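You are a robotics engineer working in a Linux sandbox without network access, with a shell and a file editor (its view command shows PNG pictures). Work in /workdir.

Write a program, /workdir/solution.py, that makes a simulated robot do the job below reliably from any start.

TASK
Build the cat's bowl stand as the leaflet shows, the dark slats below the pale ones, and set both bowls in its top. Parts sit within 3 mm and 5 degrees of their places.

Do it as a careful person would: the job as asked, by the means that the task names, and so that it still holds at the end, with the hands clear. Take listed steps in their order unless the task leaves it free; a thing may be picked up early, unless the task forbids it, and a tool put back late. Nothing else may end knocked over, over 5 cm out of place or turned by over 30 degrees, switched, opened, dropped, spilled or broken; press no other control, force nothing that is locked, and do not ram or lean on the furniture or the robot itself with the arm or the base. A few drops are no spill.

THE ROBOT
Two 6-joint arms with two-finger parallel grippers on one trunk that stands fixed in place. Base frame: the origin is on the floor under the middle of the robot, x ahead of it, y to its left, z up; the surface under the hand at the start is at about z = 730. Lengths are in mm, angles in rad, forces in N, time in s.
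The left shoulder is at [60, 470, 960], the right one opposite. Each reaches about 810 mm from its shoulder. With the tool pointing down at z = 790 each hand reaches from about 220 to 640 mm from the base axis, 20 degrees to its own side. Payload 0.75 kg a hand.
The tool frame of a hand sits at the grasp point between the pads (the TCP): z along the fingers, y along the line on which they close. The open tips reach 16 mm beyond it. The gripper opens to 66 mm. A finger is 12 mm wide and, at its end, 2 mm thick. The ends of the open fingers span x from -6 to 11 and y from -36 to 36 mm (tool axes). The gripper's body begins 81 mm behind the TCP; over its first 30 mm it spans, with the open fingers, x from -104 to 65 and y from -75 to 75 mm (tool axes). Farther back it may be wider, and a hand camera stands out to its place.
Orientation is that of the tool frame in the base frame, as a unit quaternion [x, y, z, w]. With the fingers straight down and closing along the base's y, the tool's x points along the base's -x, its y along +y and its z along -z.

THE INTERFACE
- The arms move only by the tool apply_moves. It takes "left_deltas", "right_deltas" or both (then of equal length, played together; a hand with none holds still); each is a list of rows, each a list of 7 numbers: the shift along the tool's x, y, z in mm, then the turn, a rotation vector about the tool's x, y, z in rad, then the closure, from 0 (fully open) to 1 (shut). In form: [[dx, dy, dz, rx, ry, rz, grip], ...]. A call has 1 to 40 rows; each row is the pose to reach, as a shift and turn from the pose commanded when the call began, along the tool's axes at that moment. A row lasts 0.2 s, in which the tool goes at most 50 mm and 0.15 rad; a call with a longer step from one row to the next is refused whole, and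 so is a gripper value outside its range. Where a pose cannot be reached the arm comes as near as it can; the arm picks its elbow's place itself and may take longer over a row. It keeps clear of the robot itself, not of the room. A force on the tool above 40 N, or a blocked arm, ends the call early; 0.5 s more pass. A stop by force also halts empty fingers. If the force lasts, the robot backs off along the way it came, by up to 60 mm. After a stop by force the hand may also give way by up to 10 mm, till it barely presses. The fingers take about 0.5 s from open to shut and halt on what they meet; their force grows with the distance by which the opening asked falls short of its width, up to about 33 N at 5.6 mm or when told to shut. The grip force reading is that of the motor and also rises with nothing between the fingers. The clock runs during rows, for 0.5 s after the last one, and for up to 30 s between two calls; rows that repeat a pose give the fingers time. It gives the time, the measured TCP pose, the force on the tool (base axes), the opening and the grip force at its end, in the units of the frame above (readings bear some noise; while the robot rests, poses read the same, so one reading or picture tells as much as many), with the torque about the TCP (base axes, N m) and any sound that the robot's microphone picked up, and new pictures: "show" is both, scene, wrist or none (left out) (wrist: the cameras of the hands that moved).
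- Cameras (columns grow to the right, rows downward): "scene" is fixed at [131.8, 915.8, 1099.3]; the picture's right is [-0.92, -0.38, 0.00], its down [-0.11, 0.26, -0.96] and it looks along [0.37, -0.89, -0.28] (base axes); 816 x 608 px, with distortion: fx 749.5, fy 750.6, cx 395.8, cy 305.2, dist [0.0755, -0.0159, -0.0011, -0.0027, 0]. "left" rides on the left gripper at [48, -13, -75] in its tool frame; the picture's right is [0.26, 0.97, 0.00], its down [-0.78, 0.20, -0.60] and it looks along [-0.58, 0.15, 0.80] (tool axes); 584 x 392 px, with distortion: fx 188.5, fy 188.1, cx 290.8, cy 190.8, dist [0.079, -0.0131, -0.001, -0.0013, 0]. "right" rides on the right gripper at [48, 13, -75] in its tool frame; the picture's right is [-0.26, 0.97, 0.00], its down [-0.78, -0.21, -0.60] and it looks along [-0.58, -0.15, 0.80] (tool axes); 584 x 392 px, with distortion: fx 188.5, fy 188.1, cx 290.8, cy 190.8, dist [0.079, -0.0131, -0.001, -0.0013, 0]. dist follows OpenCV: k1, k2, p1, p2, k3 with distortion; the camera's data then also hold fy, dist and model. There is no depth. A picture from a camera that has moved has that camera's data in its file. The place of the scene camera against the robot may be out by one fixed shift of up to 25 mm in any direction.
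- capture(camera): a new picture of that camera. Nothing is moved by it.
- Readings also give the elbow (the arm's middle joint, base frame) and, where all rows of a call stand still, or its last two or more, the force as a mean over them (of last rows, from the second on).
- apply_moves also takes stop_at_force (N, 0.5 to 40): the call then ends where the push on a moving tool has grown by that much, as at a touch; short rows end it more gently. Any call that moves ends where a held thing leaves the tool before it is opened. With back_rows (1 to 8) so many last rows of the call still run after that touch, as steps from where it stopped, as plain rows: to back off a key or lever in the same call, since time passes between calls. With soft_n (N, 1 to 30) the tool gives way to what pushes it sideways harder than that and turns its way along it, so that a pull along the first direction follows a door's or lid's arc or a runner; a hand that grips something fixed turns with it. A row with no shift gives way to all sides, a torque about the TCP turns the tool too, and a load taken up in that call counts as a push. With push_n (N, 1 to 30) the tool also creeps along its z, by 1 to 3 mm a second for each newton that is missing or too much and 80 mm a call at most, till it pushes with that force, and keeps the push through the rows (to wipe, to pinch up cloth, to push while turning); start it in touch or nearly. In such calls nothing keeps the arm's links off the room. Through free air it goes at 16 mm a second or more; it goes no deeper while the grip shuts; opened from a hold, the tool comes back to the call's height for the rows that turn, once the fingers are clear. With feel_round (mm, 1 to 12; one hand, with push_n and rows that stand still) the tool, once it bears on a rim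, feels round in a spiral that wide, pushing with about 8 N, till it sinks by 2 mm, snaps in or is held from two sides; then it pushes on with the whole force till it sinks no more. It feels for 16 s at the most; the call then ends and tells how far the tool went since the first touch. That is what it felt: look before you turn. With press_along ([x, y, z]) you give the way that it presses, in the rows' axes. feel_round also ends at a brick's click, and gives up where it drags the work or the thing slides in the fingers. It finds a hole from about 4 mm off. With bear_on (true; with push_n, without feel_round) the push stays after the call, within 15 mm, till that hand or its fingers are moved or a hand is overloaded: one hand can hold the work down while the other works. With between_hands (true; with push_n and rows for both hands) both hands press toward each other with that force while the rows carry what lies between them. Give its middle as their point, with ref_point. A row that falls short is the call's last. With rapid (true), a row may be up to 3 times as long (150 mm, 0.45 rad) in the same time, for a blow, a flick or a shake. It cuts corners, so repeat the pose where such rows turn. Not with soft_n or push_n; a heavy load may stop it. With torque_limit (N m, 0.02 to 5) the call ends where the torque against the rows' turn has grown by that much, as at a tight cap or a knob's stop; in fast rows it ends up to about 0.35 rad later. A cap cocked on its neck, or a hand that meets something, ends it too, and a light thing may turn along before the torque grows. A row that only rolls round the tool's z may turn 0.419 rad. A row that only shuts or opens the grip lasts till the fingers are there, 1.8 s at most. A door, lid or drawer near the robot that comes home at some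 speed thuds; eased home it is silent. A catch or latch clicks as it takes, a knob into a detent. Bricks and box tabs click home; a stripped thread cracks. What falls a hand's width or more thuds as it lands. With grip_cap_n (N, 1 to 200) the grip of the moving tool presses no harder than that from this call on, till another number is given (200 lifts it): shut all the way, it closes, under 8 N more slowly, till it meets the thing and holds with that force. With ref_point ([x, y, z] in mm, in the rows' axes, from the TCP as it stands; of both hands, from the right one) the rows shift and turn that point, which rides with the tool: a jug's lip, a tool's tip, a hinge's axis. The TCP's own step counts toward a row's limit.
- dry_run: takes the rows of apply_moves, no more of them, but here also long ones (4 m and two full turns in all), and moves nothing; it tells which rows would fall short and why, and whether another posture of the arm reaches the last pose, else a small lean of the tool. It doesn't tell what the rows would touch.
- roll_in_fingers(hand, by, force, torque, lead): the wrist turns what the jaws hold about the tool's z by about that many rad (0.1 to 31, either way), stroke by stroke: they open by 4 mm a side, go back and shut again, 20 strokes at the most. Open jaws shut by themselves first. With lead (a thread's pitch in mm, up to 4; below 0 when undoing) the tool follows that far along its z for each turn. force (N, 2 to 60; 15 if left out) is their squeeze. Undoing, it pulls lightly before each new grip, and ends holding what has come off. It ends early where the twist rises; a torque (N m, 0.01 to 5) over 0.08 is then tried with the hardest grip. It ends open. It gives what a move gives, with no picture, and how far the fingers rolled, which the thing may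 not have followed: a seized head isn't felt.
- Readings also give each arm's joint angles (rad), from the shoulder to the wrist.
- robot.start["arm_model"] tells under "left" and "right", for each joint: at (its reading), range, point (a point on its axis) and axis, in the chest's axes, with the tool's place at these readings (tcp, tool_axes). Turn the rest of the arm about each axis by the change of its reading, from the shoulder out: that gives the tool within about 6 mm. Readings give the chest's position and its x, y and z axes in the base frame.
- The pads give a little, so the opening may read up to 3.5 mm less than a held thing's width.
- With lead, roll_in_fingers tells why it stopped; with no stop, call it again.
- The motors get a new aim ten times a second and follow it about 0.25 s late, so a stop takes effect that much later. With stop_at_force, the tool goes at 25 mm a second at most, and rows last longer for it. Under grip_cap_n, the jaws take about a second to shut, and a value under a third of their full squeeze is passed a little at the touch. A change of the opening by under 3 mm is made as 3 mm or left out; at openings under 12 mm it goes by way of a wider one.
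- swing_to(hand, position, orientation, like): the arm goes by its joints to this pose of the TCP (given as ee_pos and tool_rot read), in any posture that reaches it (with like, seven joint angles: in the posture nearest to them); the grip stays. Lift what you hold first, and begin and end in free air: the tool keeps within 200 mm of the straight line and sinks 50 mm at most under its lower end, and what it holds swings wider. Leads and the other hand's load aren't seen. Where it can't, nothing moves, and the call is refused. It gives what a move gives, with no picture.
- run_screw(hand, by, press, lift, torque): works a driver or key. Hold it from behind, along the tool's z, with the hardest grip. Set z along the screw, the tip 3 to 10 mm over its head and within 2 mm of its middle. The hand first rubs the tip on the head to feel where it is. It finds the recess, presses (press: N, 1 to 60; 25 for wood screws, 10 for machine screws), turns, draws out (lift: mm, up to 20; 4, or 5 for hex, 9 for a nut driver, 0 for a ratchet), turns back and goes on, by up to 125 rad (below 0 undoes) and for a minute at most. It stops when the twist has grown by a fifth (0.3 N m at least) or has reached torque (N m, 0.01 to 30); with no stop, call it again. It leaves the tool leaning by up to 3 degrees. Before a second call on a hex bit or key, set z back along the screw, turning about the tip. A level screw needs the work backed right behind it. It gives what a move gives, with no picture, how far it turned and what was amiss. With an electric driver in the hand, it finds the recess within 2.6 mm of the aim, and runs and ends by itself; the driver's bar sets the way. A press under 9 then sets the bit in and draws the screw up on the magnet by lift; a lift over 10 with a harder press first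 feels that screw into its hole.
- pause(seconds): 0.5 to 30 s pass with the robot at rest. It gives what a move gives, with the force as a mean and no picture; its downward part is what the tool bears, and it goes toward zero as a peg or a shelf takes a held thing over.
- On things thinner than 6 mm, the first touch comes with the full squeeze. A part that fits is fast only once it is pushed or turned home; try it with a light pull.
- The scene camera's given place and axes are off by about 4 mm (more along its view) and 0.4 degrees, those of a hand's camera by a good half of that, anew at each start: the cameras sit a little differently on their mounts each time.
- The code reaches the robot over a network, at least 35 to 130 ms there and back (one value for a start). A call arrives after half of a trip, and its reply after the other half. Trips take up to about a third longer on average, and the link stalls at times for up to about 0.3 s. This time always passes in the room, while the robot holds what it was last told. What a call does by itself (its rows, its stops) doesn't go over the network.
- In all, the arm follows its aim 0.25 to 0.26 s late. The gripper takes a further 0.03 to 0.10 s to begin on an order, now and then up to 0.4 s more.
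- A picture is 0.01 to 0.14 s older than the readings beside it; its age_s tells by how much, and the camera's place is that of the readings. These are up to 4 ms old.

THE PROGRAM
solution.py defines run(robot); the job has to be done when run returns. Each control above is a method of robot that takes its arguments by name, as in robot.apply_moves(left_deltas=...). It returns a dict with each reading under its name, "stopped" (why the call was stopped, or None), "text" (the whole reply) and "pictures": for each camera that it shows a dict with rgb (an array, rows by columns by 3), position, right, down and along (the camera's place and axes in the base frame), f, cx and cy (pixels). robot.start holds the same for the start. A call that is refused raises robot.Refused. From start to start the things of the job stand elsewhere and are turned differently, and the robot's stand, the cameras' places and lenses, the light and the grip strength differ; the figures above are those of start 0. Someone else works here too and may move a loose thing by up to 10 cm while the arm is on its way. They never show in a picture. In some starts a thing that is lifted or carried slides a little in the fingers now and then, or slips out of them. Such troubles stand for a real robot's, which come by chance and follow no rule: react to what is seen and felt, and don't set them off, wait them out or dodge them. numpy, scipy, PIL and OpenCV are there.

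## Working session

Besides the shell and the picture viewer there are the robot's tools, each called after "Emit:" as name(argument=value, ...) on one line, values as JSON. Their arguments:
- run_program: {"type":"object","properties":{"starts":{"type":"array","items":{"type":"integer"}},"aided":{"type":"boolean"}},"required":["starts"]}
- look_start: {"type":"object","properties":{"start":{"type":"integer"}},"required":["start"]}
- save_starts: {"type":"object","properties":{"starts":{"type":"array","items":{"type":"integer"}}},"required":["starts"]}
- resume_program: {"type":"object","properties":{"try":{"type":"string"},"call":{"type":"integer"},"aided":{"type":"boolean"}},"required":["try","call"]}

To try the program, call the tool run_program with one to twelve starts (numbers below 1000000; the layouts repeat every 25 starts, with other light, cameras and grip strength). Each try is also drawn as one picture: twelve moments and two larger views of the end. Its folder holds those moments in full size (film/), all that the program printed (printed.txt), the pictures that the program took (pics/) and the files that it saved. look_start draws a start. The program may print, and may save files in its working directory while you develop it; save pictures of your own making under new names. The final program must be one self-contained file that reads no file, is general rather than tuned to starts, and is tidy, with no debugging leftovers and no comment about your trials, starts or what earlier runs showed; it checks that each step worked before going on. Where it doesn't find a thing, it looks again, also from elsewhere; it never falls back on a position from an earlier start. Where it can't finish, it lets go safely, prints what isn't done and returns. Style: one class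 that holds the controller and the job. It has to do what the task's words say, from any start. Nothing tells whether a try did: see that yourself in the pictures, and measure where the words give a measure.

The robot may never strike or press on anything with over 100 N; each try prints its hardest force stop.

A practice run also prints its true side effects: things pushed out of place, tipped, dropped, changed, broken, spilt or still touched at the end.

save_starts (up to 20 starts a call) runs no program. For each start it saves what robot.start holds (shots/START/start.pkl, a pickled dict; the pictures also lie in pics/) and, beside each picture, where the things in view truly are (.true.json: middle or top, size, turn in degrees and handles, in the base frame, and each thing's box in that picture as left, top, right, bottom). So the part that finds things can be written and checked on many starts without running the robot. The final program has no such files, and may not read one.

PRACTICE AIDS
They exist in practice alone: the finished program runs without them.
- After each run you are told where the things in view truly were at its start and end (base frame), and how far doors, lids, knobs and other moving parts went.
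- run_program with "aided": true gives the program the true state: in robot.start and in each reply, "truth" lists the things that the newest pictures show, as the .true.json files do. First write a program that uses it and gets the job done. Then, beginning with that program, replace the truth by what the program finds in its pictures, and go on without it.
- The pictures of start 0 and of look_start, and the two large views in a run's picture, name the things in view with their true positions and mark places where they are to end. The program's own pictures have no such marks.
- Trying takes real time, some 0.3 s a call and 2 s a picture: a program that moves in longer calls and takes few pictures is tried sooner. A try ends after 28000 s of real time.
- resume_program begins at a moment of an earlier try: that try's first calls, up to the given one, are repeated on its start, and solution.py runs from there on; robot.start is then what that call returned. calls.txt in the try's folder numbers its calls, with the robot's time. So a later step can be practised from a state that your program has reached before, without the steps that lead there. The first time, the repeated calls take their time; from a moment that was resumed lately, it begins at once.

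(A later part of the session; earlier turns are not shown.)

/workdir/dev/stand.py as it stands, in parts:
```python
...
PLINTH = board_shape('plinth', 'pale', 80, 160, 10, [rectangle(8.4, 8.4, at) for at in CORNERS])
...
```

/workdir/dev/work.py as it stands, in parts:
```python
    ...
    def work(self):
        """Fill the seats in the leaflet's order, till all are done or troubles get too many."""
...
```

```bash
cd /workdir
tail -n 60 runs/012_start26/trace.txt | cut -c1-200; echo; tail -n 22 runs/012_start28/trace.txt | cut -c1-200
```

```text
#747 travel right [ 387. -334.  823.] MISS [-136.6 -26.4 0.3|-48.7 -3.5 137.7]
#749   look rs 0.88 n=[ 0 32] [1.3 0.4 -0.1|-0.3 0.5 0.0]
#752   low [-148.2 -25.4 29.2|-50.5 -3.2 144.3] F-1 
#755   down [-154.0 -12.4 51.6|-50.4 -3.3 143.7] F-1 
#761 travel right [ 330. -400. 1000.] MISS [77.3 94.4 -140.9|-27.2 -5.7 80.4]
#762 TROUBLE the right hand was stopped: stopped in row 9 (right hand): the force on the tool passed its limit at 44 N (the readings are from after the stop); the commanded pose is now the measured on
#762 PICK bowl [ 424. -404.  780.] right [-46. -12.  -8.] h69/l39 cost 4.0 open 22 for left bowl
#769   look rs 0.84 n=[135  33] [-0.2 0.8 0.3|-0.3 0.0 0.1]
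#771   low [4.1 3.3 2.4|0.5 -0.8 0.8] F2 
#772   down [2.1 2.8 0.7|0.0 -0.6 0.4] F3 
#773   shut 7.6
#775   watch r 0.61 n=[132] [0.4 -0.1 -0.1|-0.1 -0.7 1.0]
#775 PUT left bowl [575. 106. 846.] h104/l39
#776 travel right [524.  92. 909.] MISS [-145.1 -477.0 -18.5|0.3 0.2 -34.0]
#778   watch rs 0.63 n=[131  14] [-0.1 -0.2 0.2|-0.0 -0.0 0.1] goal [-146.7 -508.2 43.9|0.5 0.1 -34.0]
#780   low [-98.2 -422.2 4.1|1.2 -1.3 -28.0] F-2 h 49.9..53.1
#783   watch rs 0.66 n=[126  22] [-0.3 -1.0 1.2|-0.3 -0.8 -0.3] goal [-210.8 -476.9 51.5|1.4 -2.2 -25.5]
#785   low [-196.1 -448.8 -1.6|2.4 -2.2 -26.9] F1 h 43.3..49.3
#786   watch r 0.64 n=[127] [-0.1 -0.3 0.3|0.0 -0.0 0.1] goal [-195.8 -475.7 45.9|2.5 -2.2 -27.0]
#788   down [-167.6 -415.2 4.4|3.8 -2.1 -23.3] F1 h 34.8..42.1
#790   watch rs 0.65 n=[126  15] [0.1 -0.2 0.2|0.0 0.0 -0.0] goal [-166.7 -438.2 37.3|3.8 -2.1 -23.3]
#793   watch rs 0.66 n=[128  18] [-0.0 -0.3 0.3|0.0 -0.1 0.1] goal [-251.1 -464.2 35.3|4.1 -2.7 -21.9]
#795   low [-225.9 -418.4 20.1|4.4 -4.3 -19.5] F-2 h 65.1..76.9
#798   watch rs 0.65 n=[125  15] [0.0 -0.6 0.5|0.0 -0.2 -0.1] goal [-229.9 -440.3 72.1|5.0 -5.0 -19.2]
#800   low [-207.2 -428.5 6.6|6.4 -5.5 -23.3] F2 h 50.1..65.8
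#803   watch rs 0.65 n=[126  15] [0.1 -0.3 0.4|-0.0 0.0 -0.0] goal [-252.6 -465.7 52.7|6.6 -5.8 -22.4]
#805   low [-226.9 -420.1 3.8|6.5 -5.4 -20.5] F1 h 47.8..63.6
#806 TROUBLE the left bowl does not go in
#807   shut 7.2
#807 PUT left bowl [575. 105. 846.] h103/l38
#807 TROUBLE there is no clear way for the right hand
#808   shut 7.2
#808 PUT left bowl [575. 105. 846.] h103/l38
#808 TROUBLE there is no clear way for the right hand
#809   shut 7.2
#809 PUT left bowl [575. 105. 846.] h103/l38
#809 TROUBLE there is no clear way for the right hand
#810   shut 7.2
#810 PUT left bowl [575. 105. 846.] h103/l38
#810 TROUBLE there is no clear way for the right hand
#811   shut 7.2
#811 PUT left bowl [575. 105. 846.] h103/l38
#811 TROUBLE there is no clear way for the right hand
Traceback (most recent call last):
  File "solution.py", line 1814, in dev_run
    try: getattr(b,main)()
         ~~~~~~~~~~~~~~~^^
  File "solution.py", line 1685, in build
    self.park(arm)
    ~~~~~~~~~^^^^^
  File "solution.py", line 1135, in park
    self.travel(arm, self.home(arm))
    ~~~~~~~~~~~^^^^^^^^^^^^^^^^^^^^^
  File "solution.py", line 1761, in travel
    r=super().travel(arm,goal); g=gap(s.true_tool(arm),goal)
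  File "solution.py", line 1120, in travel
    raise Trouble(f'there is no clear way for the {arm.name} hand')
<run_path>.Trouble: there is no clear way for the right hand

real 1514 s cpu 170 undone ['left bowl']

#321   GUESS merit was 34.2 [0.5 -1.0 -0.2|0.9 -0.6 1.1]
#321   watch rls 0.78 n=[23 73 15] [1.3 -1.0 -0.6|-0.7 2.9 -0.6] goal [1.2 -0.6 28.5|-2.6 -0.8 0.6]
#325   watch rls 0.80 n=[ 25 106  19] [0.4 -0.6 0.3|-0.4 -0.4 -1.1] goal [2.8 -0.4 62.2|-1.9 -1.8 1.2]
#326   low [0.3 0.3 -0.9|-0.0 -0.0 -0.2] F1 h 37.0..37.2
#328   GUESS merit was 40.8 [0.8 -1.5 -0.3|1.1 -1.3 1.6]
#328   watch rl 0.86 n=[22 86] [-0.6 1.2 -0.1|0.8 0.9 1.4] goal [-0.7 -0.3 37.5|-1.0 0.8 -1.3]
#329   down [0.5 1.9 5.6|0.5 -0.3 -0.3] F3 h 28.6..30.8
#332   watch rls 0.66 n=[67 73 12] [0.5 0.7 -0.4|-0.2 3.4 0.2] goal [-0.5 -0.1 29.0|-2.9 -0.3 -0.2]
#333 TROUBLE the near pale slat does not go in
#334   shut 6.9
#334 TROUBLE no pale slat is found within reach
#335   shut 6.9
#335 TROUBLE no pale slat is found within reach
#336   shut 6.9
#336 TROUBLE no pale slat is found within reach
#337   shut 6.9
#337 TROUBLE no pale slat is found within reach
#338   shut 6.9
#338 TROUBLE no pale slat is found within reach
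#339   shut 6.9
#339 TROUBLE no pale slat is found within reach
real 560 s cpu 91 undone ['near pale slat', 'right end panel', 'left end panel', 'top', 'right bowl', 'left bowl']
```

```bash
cd /workdir && ls && ls dev && wc -l dev/*.py solution.py
```

```text
dev
pics
runs
shots
solution.py
start0
v
__pycache__
ba.py
build.py
cache.py
dbg.py
ed.py
exp1.py
exp2.py
find.py
geo.py
head.txt
job.py
mont.py
old
ovs.py
par.sh
plan.py
rig.py
see.py
stand.py
t10.py
t11.py
t12.py
t13.py
t14.py
t15.py
t16.py
t17.py
t18.py
t19.py
t20.py
t21.py
t3.py
t6.py
t9.py
tracer.py
vis.py
work.py
    75 dev/ba.py
    14 dev/build.py
    33 dev/cache.py
    22 dev/dbg.py
     4 dev/ed.py
    22 dev/exp1.py
    19 dev/exp2.py
   125 dev/find.py
   121 dev/geo.py
   252 dev/job.py
    13 dev/mont.py
    13 dev/ovs.py
    83 dev/plan.py
    44 dev/rig.py
   185 dev/see.py
  1687 dev/stand.py
    15 dev/t10.py
    21 dev/t11.py
    32 dev/t12.py
     6 dev/t13.py
    21 dev/t14.py
    10 dev/t15.py
    26 dev/t16.py
     6 dev/t17.py
    19 dev/t18.py
    16 dev/t19.py
    27 dev/t20.py
     8 dev/t21.py
    36 dev/t3.py
    46 dev/t6.py
    11 dev/t9.py
    82 dev/tracer.py
   672 dev/vis.py
   239 dev/work.py
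  1819 solution.py
  5824 total
```

```bash
cd /workdir/dev && cat job.py
```

```text
WIDEST = 66.0
BOARD = 742.0  # the job's board lies on the bench
PLINTH_HEIGHT = BOARD + 23
PALE_WOOD = np.array([245, 230, 203])
# What each hand looks at first: x and y from the plinth (y to its own side), heading, distance.
SCAN = [(0, 50, -15, 360), (0, 110, -70, 270), (-120, 90, -10, 270), (-200, 120, 0, 270), (-160, 300, 0, 270),
        (-50, 280, 0, 270), (60, 280, 0, 280), (-50, 400, 60, 280), (-70, 200, -90, 280)]
LONGEST_SPAN = 596.0
STRETCH = 3.0  # how much of its reserve in reach a hand may use for a part that it already holds
SLACK = 13.0  # how much wider than a part the fingers open to pass it
STOPOVER = 5.0  # what it costs, beside awkward poses, to set a part down on its way
TURNING = [0, 1, 3, 4, 5, 6]  # the robot lists seven joints, of which these turn
# How far the errors of an arm's readings may go: joint zeros (rad), the shoulder's place (mm),
# and the camera's place on the hand (mm, rad).
ARM_ERRORS = np.array([0.015, 0.008, 0.01] + [0.04] * 3 + [12.0] * 3 + [2.0, 2.0, 1.0] + [0.004] * 3)


class Trouble(Exception):
    """A step did not work as it should."""


class StandBuilder:
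    """Builds the cat's bowl stand: sees, plans and moves."""

    def __init__(self, robot):
        self.robot = robot
        self.arms = {name: self.make_arm(name, side) for name, side in (('left', 1), ('right', -1))}
        self.read(robot.start)
        self.scene_pose = camera_pose(robot.start['pictures']['scene'])
        self.plinth, self.rack = thing(PLINTH, pose()), thing(RACK, pose())
        self.steps = seats_on(self.plinth)
        self.seats = [seat for step in self.steps for seat in step]
        self.site = self.ground = self.last = None
        self.things, self.rounds = [], 0
        self.balance = {name: np.ones(3, np.float32) for name in ('scene', *self.arms)}

    # ------------------------------------------------------------ the arms and their errors

    def make_arm(self, name, side):
        start = self.robot.start
        model = start['arm_model'][name]
        points = np.array(model['point'])
        arm = Record(name=name, side=side, shoulder=points[1] + start['chest position'],
                     upper=np.linalg.norm(points[3] - points[1]), fore=np.linalg.norm(points[5] - points[3]),
                     tool=np.linalg.norm(model['tcp'] - points[5]),
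                     errors=np.zeros(len(ARM_ERRORS)), doubt=np.diag(ARM_ERRORS ** 2),
                     trim=np.zeros((2, 6)), command=None, grip=0.0, held=None, bias=np.eye(4), lens=None)
        arm.given_mount = inverse(self.reading(start, name)) @ camera_pose(start['pictures'][name])
        q = joints_for(arm, self.reading(start, name))[0]
        axes = jacobian(arm, q)[3:].T
        arm.signs = np.sign(np.sum(axes * np.array(model['axis'])[TURNING], 1))
        arm.zeros = q - arm.signs * np.array(model['at'])[TURNING]
        arm.limits = np.sort(arm.signs * np.array(model['range'])[TURNING].T + arm.zeros, 0) + \
            np.outer([1, -1], [0.1, 0.04, 0.1, 0.1, 0.1, 0.1])
        return arm

    @staticmethod
    def reading(reply, name):
        return pose(reply[name + '_ee_pos'], Rotation.from_quat(reply[name + '_tool_rot']).as_matrix())

    def read(self, reply):
        for name, arm in self.arms.items():
            arm.q = joints_for(arm, self.reading(reply, name))[0]
            if arm.held is not None:
                arm.held.pose = self.seen_tool(arm) @ arm.in_hand
            arm.opening = reply[name + '_opening']
        return reply

    @staticmethod
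    def true_tool(arm, q=None, errors=None):
        """Where the tool truly is at these motor angles."""
        q, errors = arm.q if q is None else q, arm.errors if errors is None else errors
        return shifted(tool_pose(arm, q + errors[..., :6]), errors[..., 6:9])

    def seen_tool(self, arm):
        """Where the tool is, given the last picture from about here."""
        return inverse(arm.bias) @ self.true_tool(arm)

    @staticmethod
    def true_mount(arm, errors=None):
        return nudge(arm.given_mount, (arm.errors if errors is None else errors)[..., 9:])

    @staticmethod
    def motor_angles(arm, tool):
        """The motor angles that truly bring the tool to these poses, and the wrist's span."""
        q, span = joints_for(arm, shifted(tool, -arm.errors[6:9]), least_bend=0.25)
        return q - arm.errors[:6], span

    def reachable(self, arm, tool, stretch=0.0):
        """Whether the hand gets to these poses with some reserve, which stretch (mm) uses up."""
        q, span = self.motor_angles(arm, tool)
        within = (q > arm.limits[0] - stretch / 200) & (q < arm.limits[1] + stretch / 200)
        return (span < LONGEST_SPAN + stretch) & (np.abs(q[..., 4] - 1.125) < 0.825 + stretch / 50) & within.all(-1)

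    def links(self, arm, q=None):
        """The arm's links, as things that hide and hinder."""
        q = arm.q if q is None else q
        frames, tool = shifted(link_poses(arm, q + arm.errors[:6]), arm.errors[6:9]), self.true_tool(arm, q)
        return [thing(PALM, tool), thing(finger_shape(arm.opening), tool), thing(LINK, frames[2]),
                thing(LINK, frames[1]), thing(COLUMN, frames[0])]

    def expect(self, views):
        """Put one hand's views where the arm's known errors place them; returns that belief."""
        arm, slopes = views[0].arm, []
        probes = arm.errors + 0.01 * np.diag(ARM_ERRORS)
        for view in views:
            view.pose, view.mount = self.true_tool(arm, view.q), self.true_mount(arm)
            moved = self.true_tool(arm, view.q, probes) @ self.true_mount(arm, probes) @ inverse(view.mount)
            slopes.append(gap(moved, view.pose).T / (0.01 * ARM_ERRORS))
        slope = np.vstack(slopes)
        known = belief(views, slope @ arm.doubt @ slope.T + np.kron(np.eye(len(views)), spread(0.45, 0.12)))
        known.slope = slope
        return known

    def learn(self, known):
        """Update an arm's errors from where its pictures turned out to be taken; the rest is its bias there."""
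        arm, last = known.items[0].arm, known.items[-1]
        gain = arm.doubt @ known.slope.T @ np.linalg.inv(known.doubt)
        arm.errors = arm.errors + gain @ gap(np.array([view.pose for view in known.items]), known.poses).ravel()
        arm.doubt = arm.doubt - gain @ (known.doubt - known.left) @ gain.T + np.diag((0.01 * ARM_ERRORS) ** 2)
        arm.bias = self.true_tool(arm, last.q) @ inverse(last.pose)

    # ------------------------------------------------------------ moving

    @staticmethod
    def lag(arm, q):
        """How far the joints rest from their command after moving up and after moving down."""
        reach = arm.upper * np.sin(q[1]) + arm.fore * np.sin(q[1] + q[2])
        levers = -jacobian(arm, q)[2]
        sag = np.array([0, 0.052 * reach - 5.2, 6.5, 0.055 * levers[3], 0.02 * levers[4], 0])
        sag[1:3] += np.array([0.02, 0.04]) * (levers[1] - reach)
        friction = np.array([2.4, 0.03 * reach, 7.0, 3.5, 3.7, 2.8])
        return np.array([sag - friction, sag + friction]) / 1000 + arm.trim

    def send(self, arm, commands):
        """Command these joint angles, one row each."""
        poses = []
        for tool in tool_pose(arm, np.array(commands)):
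            last = poses[-1] if poses else arm.command
            step = gap(tool, last)
            pieces = int(max(np.linalg.norm(step[:3]) / 48, np.linalg.norm(step[3:]) / 0.14)) + 1
            poses += [nudge(last, step * (k + 1) / pieces) for k in range(pieces)]
        for first in range(0, len(poses), 40):
            steps = inverse(arm.command) @ np.array(poses[first:first + 40])
            rows = np.column_stack([steps[:, :3, 3], turn_of(steps), np.full(len(steps), arm.grip)])
            reply = self.read(self.robot.apply_moves(**{arm.name + '_deltas': rows.tolist()}))
            arm.command = poses[first + len(rows) - 1]
            if reply['stopped']:
                arm.command = tool_pose(arm, arm.q - self.lag(arm, arm.q).mean(0))
                arm.in_step = False
                raise Trouble(f'the {arm.name} hand was stopped: {reply["stopped"]}')

    def follow(self, arm, path, free=True):
        """Take the joints through these angles, leading each by its sag and friction; in free air, learn those."""
        command, last = joints_for(arm, arm.command)[0], arm.q
        up, down = self.lag(arm, last)
        slack = np.clip((last - command - up) / np.maximum(down - up, 1e-3), 0, 1)
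        commands, still = [], np.ones(6, bool)
        for q in path:
            slack = np.clip(slack - (q - last) / 0.001, 0, 1)
            still &= np.abs(q - arm.q) < 2e-4
            up, down = self.lag(arm, q)
            commands.append(np.where(still, command, q - up - slack * (down - up)))
            last = q
        self.send(arm, commands)
        if free:
            miss = np.clip(arm.q - last, -0.012, 0.012) * ~still
            arm.trim += 0.45 * miss * np.array([(slack == 0) + 0.5 * (slack == 1), (slack == 1) + 0.5 * (slack == 0)])

    def relax(self, arm):
        """Stop pushing, without moving."""
        self.send(arm, [arm.q - self.lag(arm, arm.q).mean(0)])

    def line(self, arm, goal, pace, start=None):
        """Joint angles along the straight way to a tool pose, at about pace mm a row."""
        start = self.true_tool(arm) if start is None else start
        step = gap(goal, start)
        rows = int(max(np.linalg.norm(step[:3]), 200 * np.linalg.norm(step[3:])) / pace) + 2
        share = np.sin(np.linspace(0, np.pi / 2, rows + 1)[1:]) ** 2
        return self.motor_angles(arm, nudge(start, np.outer(share, step)))[0]

    def lower(self, arm, goal, way=EZ, free=True):
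        """Line up with the goal at once, then go straight in, against the way."""
        over = shifted(goal, 0.9 * (gap(self.true_tool(arm), goal)[:3] @ way) * way)
        self.follow(arm, np.vstack([self.line(arm, over, 12), self.line(arm, goal, 7, over)]), free)

    def withdraw(self, arm, shift):
        self.follow(arm, self.line(arm, shifted(self.true_tool(arm), shift), 12), free=False)

    def swing(self, arm, goal):
        """Go by the joints, in free air; this also makes the commanded pose known."""
        q = self.motor_angles(arm, goal)[0]
        command = tool_pose(arm, q - self.lag(arm, q).mean(0))
        self.read(self.robot.swing_to(hand=arm.name, position=command[:3, 3].tolist(),
                                      orientation=Rotation.from_matrix(command[:3, :3]).as_quat().tolist(),
                                      like=np.insert((q - arm.zeros) * arm.signs, 2, 0).tolist()))
        arm.command, arm.in_step = command, True

    def arc(self, arm, start, goal):
        """Joint angles of a smooth move by the joints."""
        tools = tool_pose(arm, np.linspace(start, goal, 12))
        steps = gap(tools[1:], tools[:-1])
        rows = int(np.maximum(np.linalg.norm(steps[:, :3], axis=1) / 28, np.linalg.norm(steps[:, 3:], axis=1) / 0.09).sum()) + 2
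        share = np.linspace(0, 1, rows + 1)[1:]
        return start + np.outer(share - 0.6 * np.sin(2 * np.pi * share) / (2 * np.pi), goal - start)

    def set_grip(self, arm, opening):
        arm.grip = float(np.clip(1 - opening / WIDEST, 0, 1))
        self.send(arm, [joints_for(arm, arm.command)[0]])

    def other(self, arm):
        return next(other for other in self.arms.values() if other is not arm)

    def heights(self, arm, margin):
        """The relief that this arm has to keep clear of."""
        hands = self.links(self.other(arm))[:2]
        return relief([item for item in self.things if item is not arm.held] + hands, self.ground, margin)

    @staticmethod
    def bulk(arm):
        """Points on the hand and on what it holds."""
        held = [] if arm.held is None else [carry(arm.in_hand, arm.held.shape.points)]
        return np.vstack([hand_points(arm.opening)] + held)

    def travel(self, arm, goal):
        """Go straight up till clear, across by the joints, and straight down to the goal."""
        heights, bulk, arm.bias = self.heights(arm, 12), self.bulk(arm), np.eye(4)
        ends = np.array([self.true_tool(arm), goal])
        lifts = np.clip(18 - headroom(heights, ends, bulk), 0, 160)
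        for extra in range(0, 200, 25):
            first, last = shifted(ends, np.outer(lifts + extra, EZ))
            across = self.arc(arm, *self.motor_angles(arm, np.array([first, last]))[0])
            if headroom(heights, self.true_tool(arm, across), bulk).min() > 12:
                break
        else:
            raise Trouble(f'there is no clear way for the {arm.name} hand')
        up = self.line(arm, first, 16) if lifts[0] + extra else across[:0]
        down = self.line(arm, goal, 16, last) if lifts[1] + extra else across[:0]
        if not arm.in_step:
            self.follow(arm, np.vstack([arm.q, up]), free=False)
            self.swing(arm, first)
            up = up[:0]
        self.follow(arm, np.vstack([up, across, down]))

    @staticmethod
    def home(arm):
        return tool_at(arm.shoulder + (270, -70 * arm.side, 40))

    def park(self, arm):
        if np.linalg.norm(gap(self.true_tool(arm), self.home(arm))[:3]) > 40:
            self.travel(arm, self.home(arm))
```

```bash
cd /workdir/dev && cat work.py
```

```text
    # ------------------------------------------------------------ planning

    def room(self, part, margin, slack=SLACK, cost=0.0, stretch=0.0):
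        """What a hand that is about this part has to keep clear of, by the margin."""
        others = [body for body in self.things if body is not part]
        return Record(tight=relief(others, self.ground, margin), wide=relief(others, self.ground, 6), cost=cost,
                      opening=part.shape.width + slack, hand=hand_points(part.shape.width + slack), stretch=stretch)

    def efforts(self, arm, tools, room, drop=0.0, blind=1.0):
        """How awkward these poses are for a hand (infinite: impossible), and how far above them it has to stop."""
        cost, lift = np.full(tools.shape[:-2], np.inf), np.zeros(tools.shape[:-2])
        fine = (tools[..., 2, 2] < -0.4) & (np.abs(tools[..., 2, 1]) < 0.75)
        fine[fine] = self.reachable(arm, shifted(tools[fine], 30 * EZ), room.stretch)
        lift[fine] = np.maximum(-headroom(room.tight, tools[fine], room.hand), 0)
        tools = shifted(tools, lift[..., None] * EZ)
        fine[fine] = (lift[fine] <= drop + room.stretch) & self.reachable(arm, tools[fine], room.stretch)
        tools = tools[fine]
        q, span = self.motor_angles(arm, tools)
        cost[fine] = (2 * (1 + tools[:, 2, 2]) + 2 * blind * np.maximum(tools[:, 2, 0], 0) + lift[fine] / 12
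                      + np.clip(-headroom(room.wide, tools, room.hand) / 6, 0, 1) + np.maximum(span / 15 - 38.3, 0)
                      + 4 * np.maximum(np.abs(q[:, 4] - 1.15) - 0.55, 0) + np.maximum(np.abs(q[:, 5]) - 2.4, 0))
        return cost, lift

    def plan(self, part, seat):
        """The first move of the best way from where a part is, at rest or held, to a seat; None if there is none."""
        shape, arms = part.shape, list(self.arms.values())
        holder = next((arm for arm in arms if arm.held is part), None)
        room = self.room(part, 2)
        tighter = self.room(part, 1, stretch=STRETCH) if holder else self.room(part, 0, 4, STOPOVER)
        strays = relief([body for body in self.things if not body.seat and not among(body, (part, self.plinth, self.rack))], 0, 3)
        stops = [stop for stop in stops_on(self.rack, shape)
                 if among(self.rack, self.things) and headroom(strays, where(stop), shape.points) > 0]
        if headroom(strays, where(seat), shape.points) < 0:
            return None
        goals = [(seat, 0.0)]

        def moves(arm, grasps, space):
            """For each grasp, the cost of the cheapest goal to carry the part to, and which that is."""
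            costs = np.array([self.efforts(arm, where(goal) @ grasps, space, goal.drop, 1.0 if goal is seat else 0.3)[0] + rest
                              for goal, rest in goals])
            return costs.min(0), costs.argmin(0)

        def first_move(place, onward, spaces):
            options = []
            for arm, (cost, choice) in zip(arms, onward):
                rows = np.flatnonzero(np.isfinite(cost))
                for space in spaces if len(rows) else ():
                    tools = (place @ shape.twins)[:, None] @ shape.grasps[rows]
                    total = self.efforts(arm, tools, space, blind=0.3)[0] + (cost + shape.grasp_cost)[rows] + space.cost
                    twin, k = np.unravel_index(total.argmin(), total.shape)
                    options.append(Record(cost=total[twin, k], arm=arm, twin=shape.twins[twin], opening=space.opening,
                                          grasp=shape.grasps[rows[k]], goal=goals[choice[rows[k]]][0]))
            return min(options, key=lambda option: option.cost, default=Record(cost=np.inf))

        for stopovers in range(3):
            onward = [moves(arm, shape.grasps, room) for arm in arms]
            if holder:
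                cost, choice = moves(holder, inverse(holder.in_hand @ shape.twins), tighter)
                k = cost.argmin()
                best = Record(cost=cost[k], arm=holder, twin=shape.twins[k], goal=goals[choice[k]][0])
            else:
                best = first_move(part.pose, onward, (room, tighter))
            if best.cost < STOPOVER * (stopovers + 1) + 1 or holder and best.goal is seat and np.isfinite(best.cost):
                break
            goals = [(seat, 0.0)] + [(stop, STOPOVER + first_move(where(stop), onward, (room,)).cost) for stop in stops]
        best.part, best.seat = part, seat
        return best if np.isfinite(best.cost) else None

    def choose(self, step):
        """The next move for a step of the leaflet: on with the part in work, else with one that lies, else the easiest."""
        held = [arm.held for arm in self.arms.values() if arm.held]
        for seat in step:
            loose = [body for body in self.things if body.shape is seat.shape and not body.seat]
            groups = [held] if held else [[body for body in loose if body is self.last],
                                          [body for body in loose if abs(body.pose[2, 2]) < 0.9], loose]
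            for parts in () if seat.part else groups:
                moves = [move for move in (self.plan(part, seat) for part in parts if among(part, loose)) if move]
                if moves:
                    return min(moves, key=lambda move: move.cost)
        raise Trouble(f'no {step[0].shape.name} is found within reach')

    # ------------------------------------------------------------ handling

    @staticmethod
    def way_out(tool):
        """The way up that runs between the fingers."""
        return unit(EZ - tool[2, 1] * tool[:3, 1])

    def pick(self, move):
        """Take a part up, unless a close look calls for another plan."""
        arm, part = move.arm, move.part
        self.park(self.other(arm))
        planned = part.pose = part.pose @ move.twin
        way = self.way_out(planned @ move.grasp)
        hover = shifted(planned @ move.grasp, 50 * way)
        self.travel(arm, shifted(hover, max(5 - headroom(self.heights(arm, 4), hover, hand_points(WIDEST)), 0) * EZ))
        views = self.pictures([arm])
        if not self.look(views, part, 4):
            return self.find_again(part)
        turned = part.shape is LEG and self.turn_grooves(views, part, 5)
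        if turned or np.linalg.norm(part.pose[:3, 3] - planned[:3, 3]) > 4:
            return
        self.set_grip(arm, move.opening)
        tool = arm.bias @ part.pose @ move.grasp
        self.lower(arm, shifted(tool, 26 * way), way)
        self.lower(arm, tool, way, free=False)
        if gap(self.true_tool(arm), tool)[:3] @ way < 5.5:
            self.set_grip(arm, 0)
        if not arm.grip == 1 or abs(arm.opening + 1 - part.shape.width) > 4.5:
            self.let_go(arm, move.opening)
            self.find_again(part)
            raise Trouble(f'the fingers missed the {part.shape.name}')
        arm.held, arm.in_hand = part, inverse(self.seen_tool(arm)) @ part.pose
        arm.in_hand[1, 3] = inverse(move.grasp)[1, 3]
        self.withdraw(arm, 40 * EZ)
        self.watch(self.pictures([arm], scene=False))

    def let_go(self, arm, opening):
        self.relax(arm)
        arm.held = None
        self.set_grip(arm, opening)
        self.withdraw(arm, 55 * self.way_out(self.true_tool(arm)))
        self.set_grip(arm, WIDEST)

    def find_again(self, part):
        """Look for a part near where it was thought to be, and forget it if it is not there."""
        views = self.examine(part)
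        if not self.look(views, part, 12):
            self.forget(part)
            raise Trouble(f'the {part.shape.name} is not where it was')
        if part.shape is LEG:
            self.turn_grooves(views, part, 2)

    def carry_to(self, arm, goal, height, aside=0.0, free=True):
        """Lower the held part to a height over its goal; returns whether it got there."""
        tool = arm.bias @ shifted(where(goal) @ pose(aside * EX), height * EZ) @ inverse(arm.in_hand)
        if not self.reachable(arm, tool, STRETCH + 2):
            raise Trouble(f'the {goal.name} is out of reach with this grasp')
        self.lower(arm, tool, free=free)
        return misfit(arm.held, goal)[:, 2].max() < height + 6

    def thread(self, eyes, goal):
        """Bring the held part into the mouth of its holes or grooves, trying anew where it catches."""
        arm = eyes[0]
        for aside in (0, 0, 1.2, -1.2, 0):
            self.watch(self.pictures(eyes))
            if self.carry_to(arm, goal, goal.entry + 6, aside):
                if not goal.entry:
                    return
                self.watch(self.pictures(eyes, scene=False))
                self.carry_to(arm, goal, goal.entry - 8, aside, free=False)
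                self.watch(self.pictures(eyes))
                if misfit(arm.held, goal)[:, 2].max() < goal.entry - 3.5:
                    return
            self.withdraw(arm, (goal.entry + 22 - misfit(arm.held, goal)[:, 2].min()) * EZ)
        raise Trouble(f'the {goal.name} does not go in')

    def put(self, move):
        """Set the held part down at the move's goal, and check where it is then."""
        arm, part, goal = move.arm, move.part, move.goal
        arm.in_hand, other, eyes = arm.in_hand @ move.twin, self.other(arm), [arm]
        self.park(other)
        self.travel(arm, shifted(where(goal), (goal.entry + 24) * EZ) @ inverse(arm.in_hand))
        if goal.entry and part.shape.bounds[1, 1] > 100:
            ends = carry(part.pose, np.outer([-0.9, 0.9], part.shape.bounds[1] * EY))
            eyes += [other] * self.point_camera(other, part, ends[np.argmax(other.side * ends[:, 1])], 190)
        self.thread(eyes, goal)
        room = self.room(part, 1)
        lift = -headroom(room.tight, where(goal) @ inverse(arm.in_hand), room.hand)
        lift = np.clip(lift, -2, max(goal.entry - 8, 3))
        for height in [*np.arange(goal.entry - 28, lift + 4, -20), lift]:
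            if not self.carry_to(arm, goal, height, free=False):
                break
        self.let_go(arm, room.opening)
        part.pose = where(goal)
        views = self.pictures(eyes)
        if not self.look(views, part, 5) or not self.sits(part, goal) or \
                part.shape is LEG and self.turn_grooves(views, part, 5):
            self.find_again(part)
        if goal is move.seat:
            if not self.sits(part, goal):
                raise Trouble(f'the {goal.name} does not sit right')
            goal.part, part.seat = part, goal

    @staticmethod
    def sits(part, place):
        align(part, where(place))
        return (np.abs(misfit(part, place)) < (5, 5, 2.8)).all()

    # ------------------------------------------------------------ the job

    def recover(self):
        """After trouble: see what the hands still hold, and look for what is missing."""
        for arm in self.arms.values():
            if arm.held:
                self.set_grip(arm, 0)
                if arm.opening < 3:
                    self.forget(arm.held)
                    self.let_go(arm, 30)
        if self.missing():
            self.take_stock()

    def work(self):
        """Fill the seats in the leaflet's order, till all are done or troubles get too many."""
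        troubles, troubled = 0, bool(self.missing())
        for _ in range(150):
            step = next((step for step in self.steps if not all(seat.part for seat in step)), None)
            if step is None:
                return
            try:
                if troubled:
                    troubled = False
                    self.recover()
                move = self.choose(step)
                self.last = move.part
                if not move.arm.held:
                    self.pick(move)
                    continue
                self.put(move)
                troubles *= move.goal is not move.seat
            except (Trouble, self.robot.Refused) as trouble:
                self.note(trouble)
                troubles, troubled = troubles + 1, True
                if troubles > 6:
                    raise

    def note(self, trouble):
        pass

    def build(self):
        try:
            self.survey()
            self.work()
        except (Trouble, self.robot.Refused) as trouble:
            print('Giving up:', trouble)
        for arm in self.arms.values():
            self.park(arm)
        undone = [seat.name for seat in self.seats if not seat.part]
        print('Not done: ' + ', '.join(undone) if undone else 'The stand is built and both bowls are in it.')
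```

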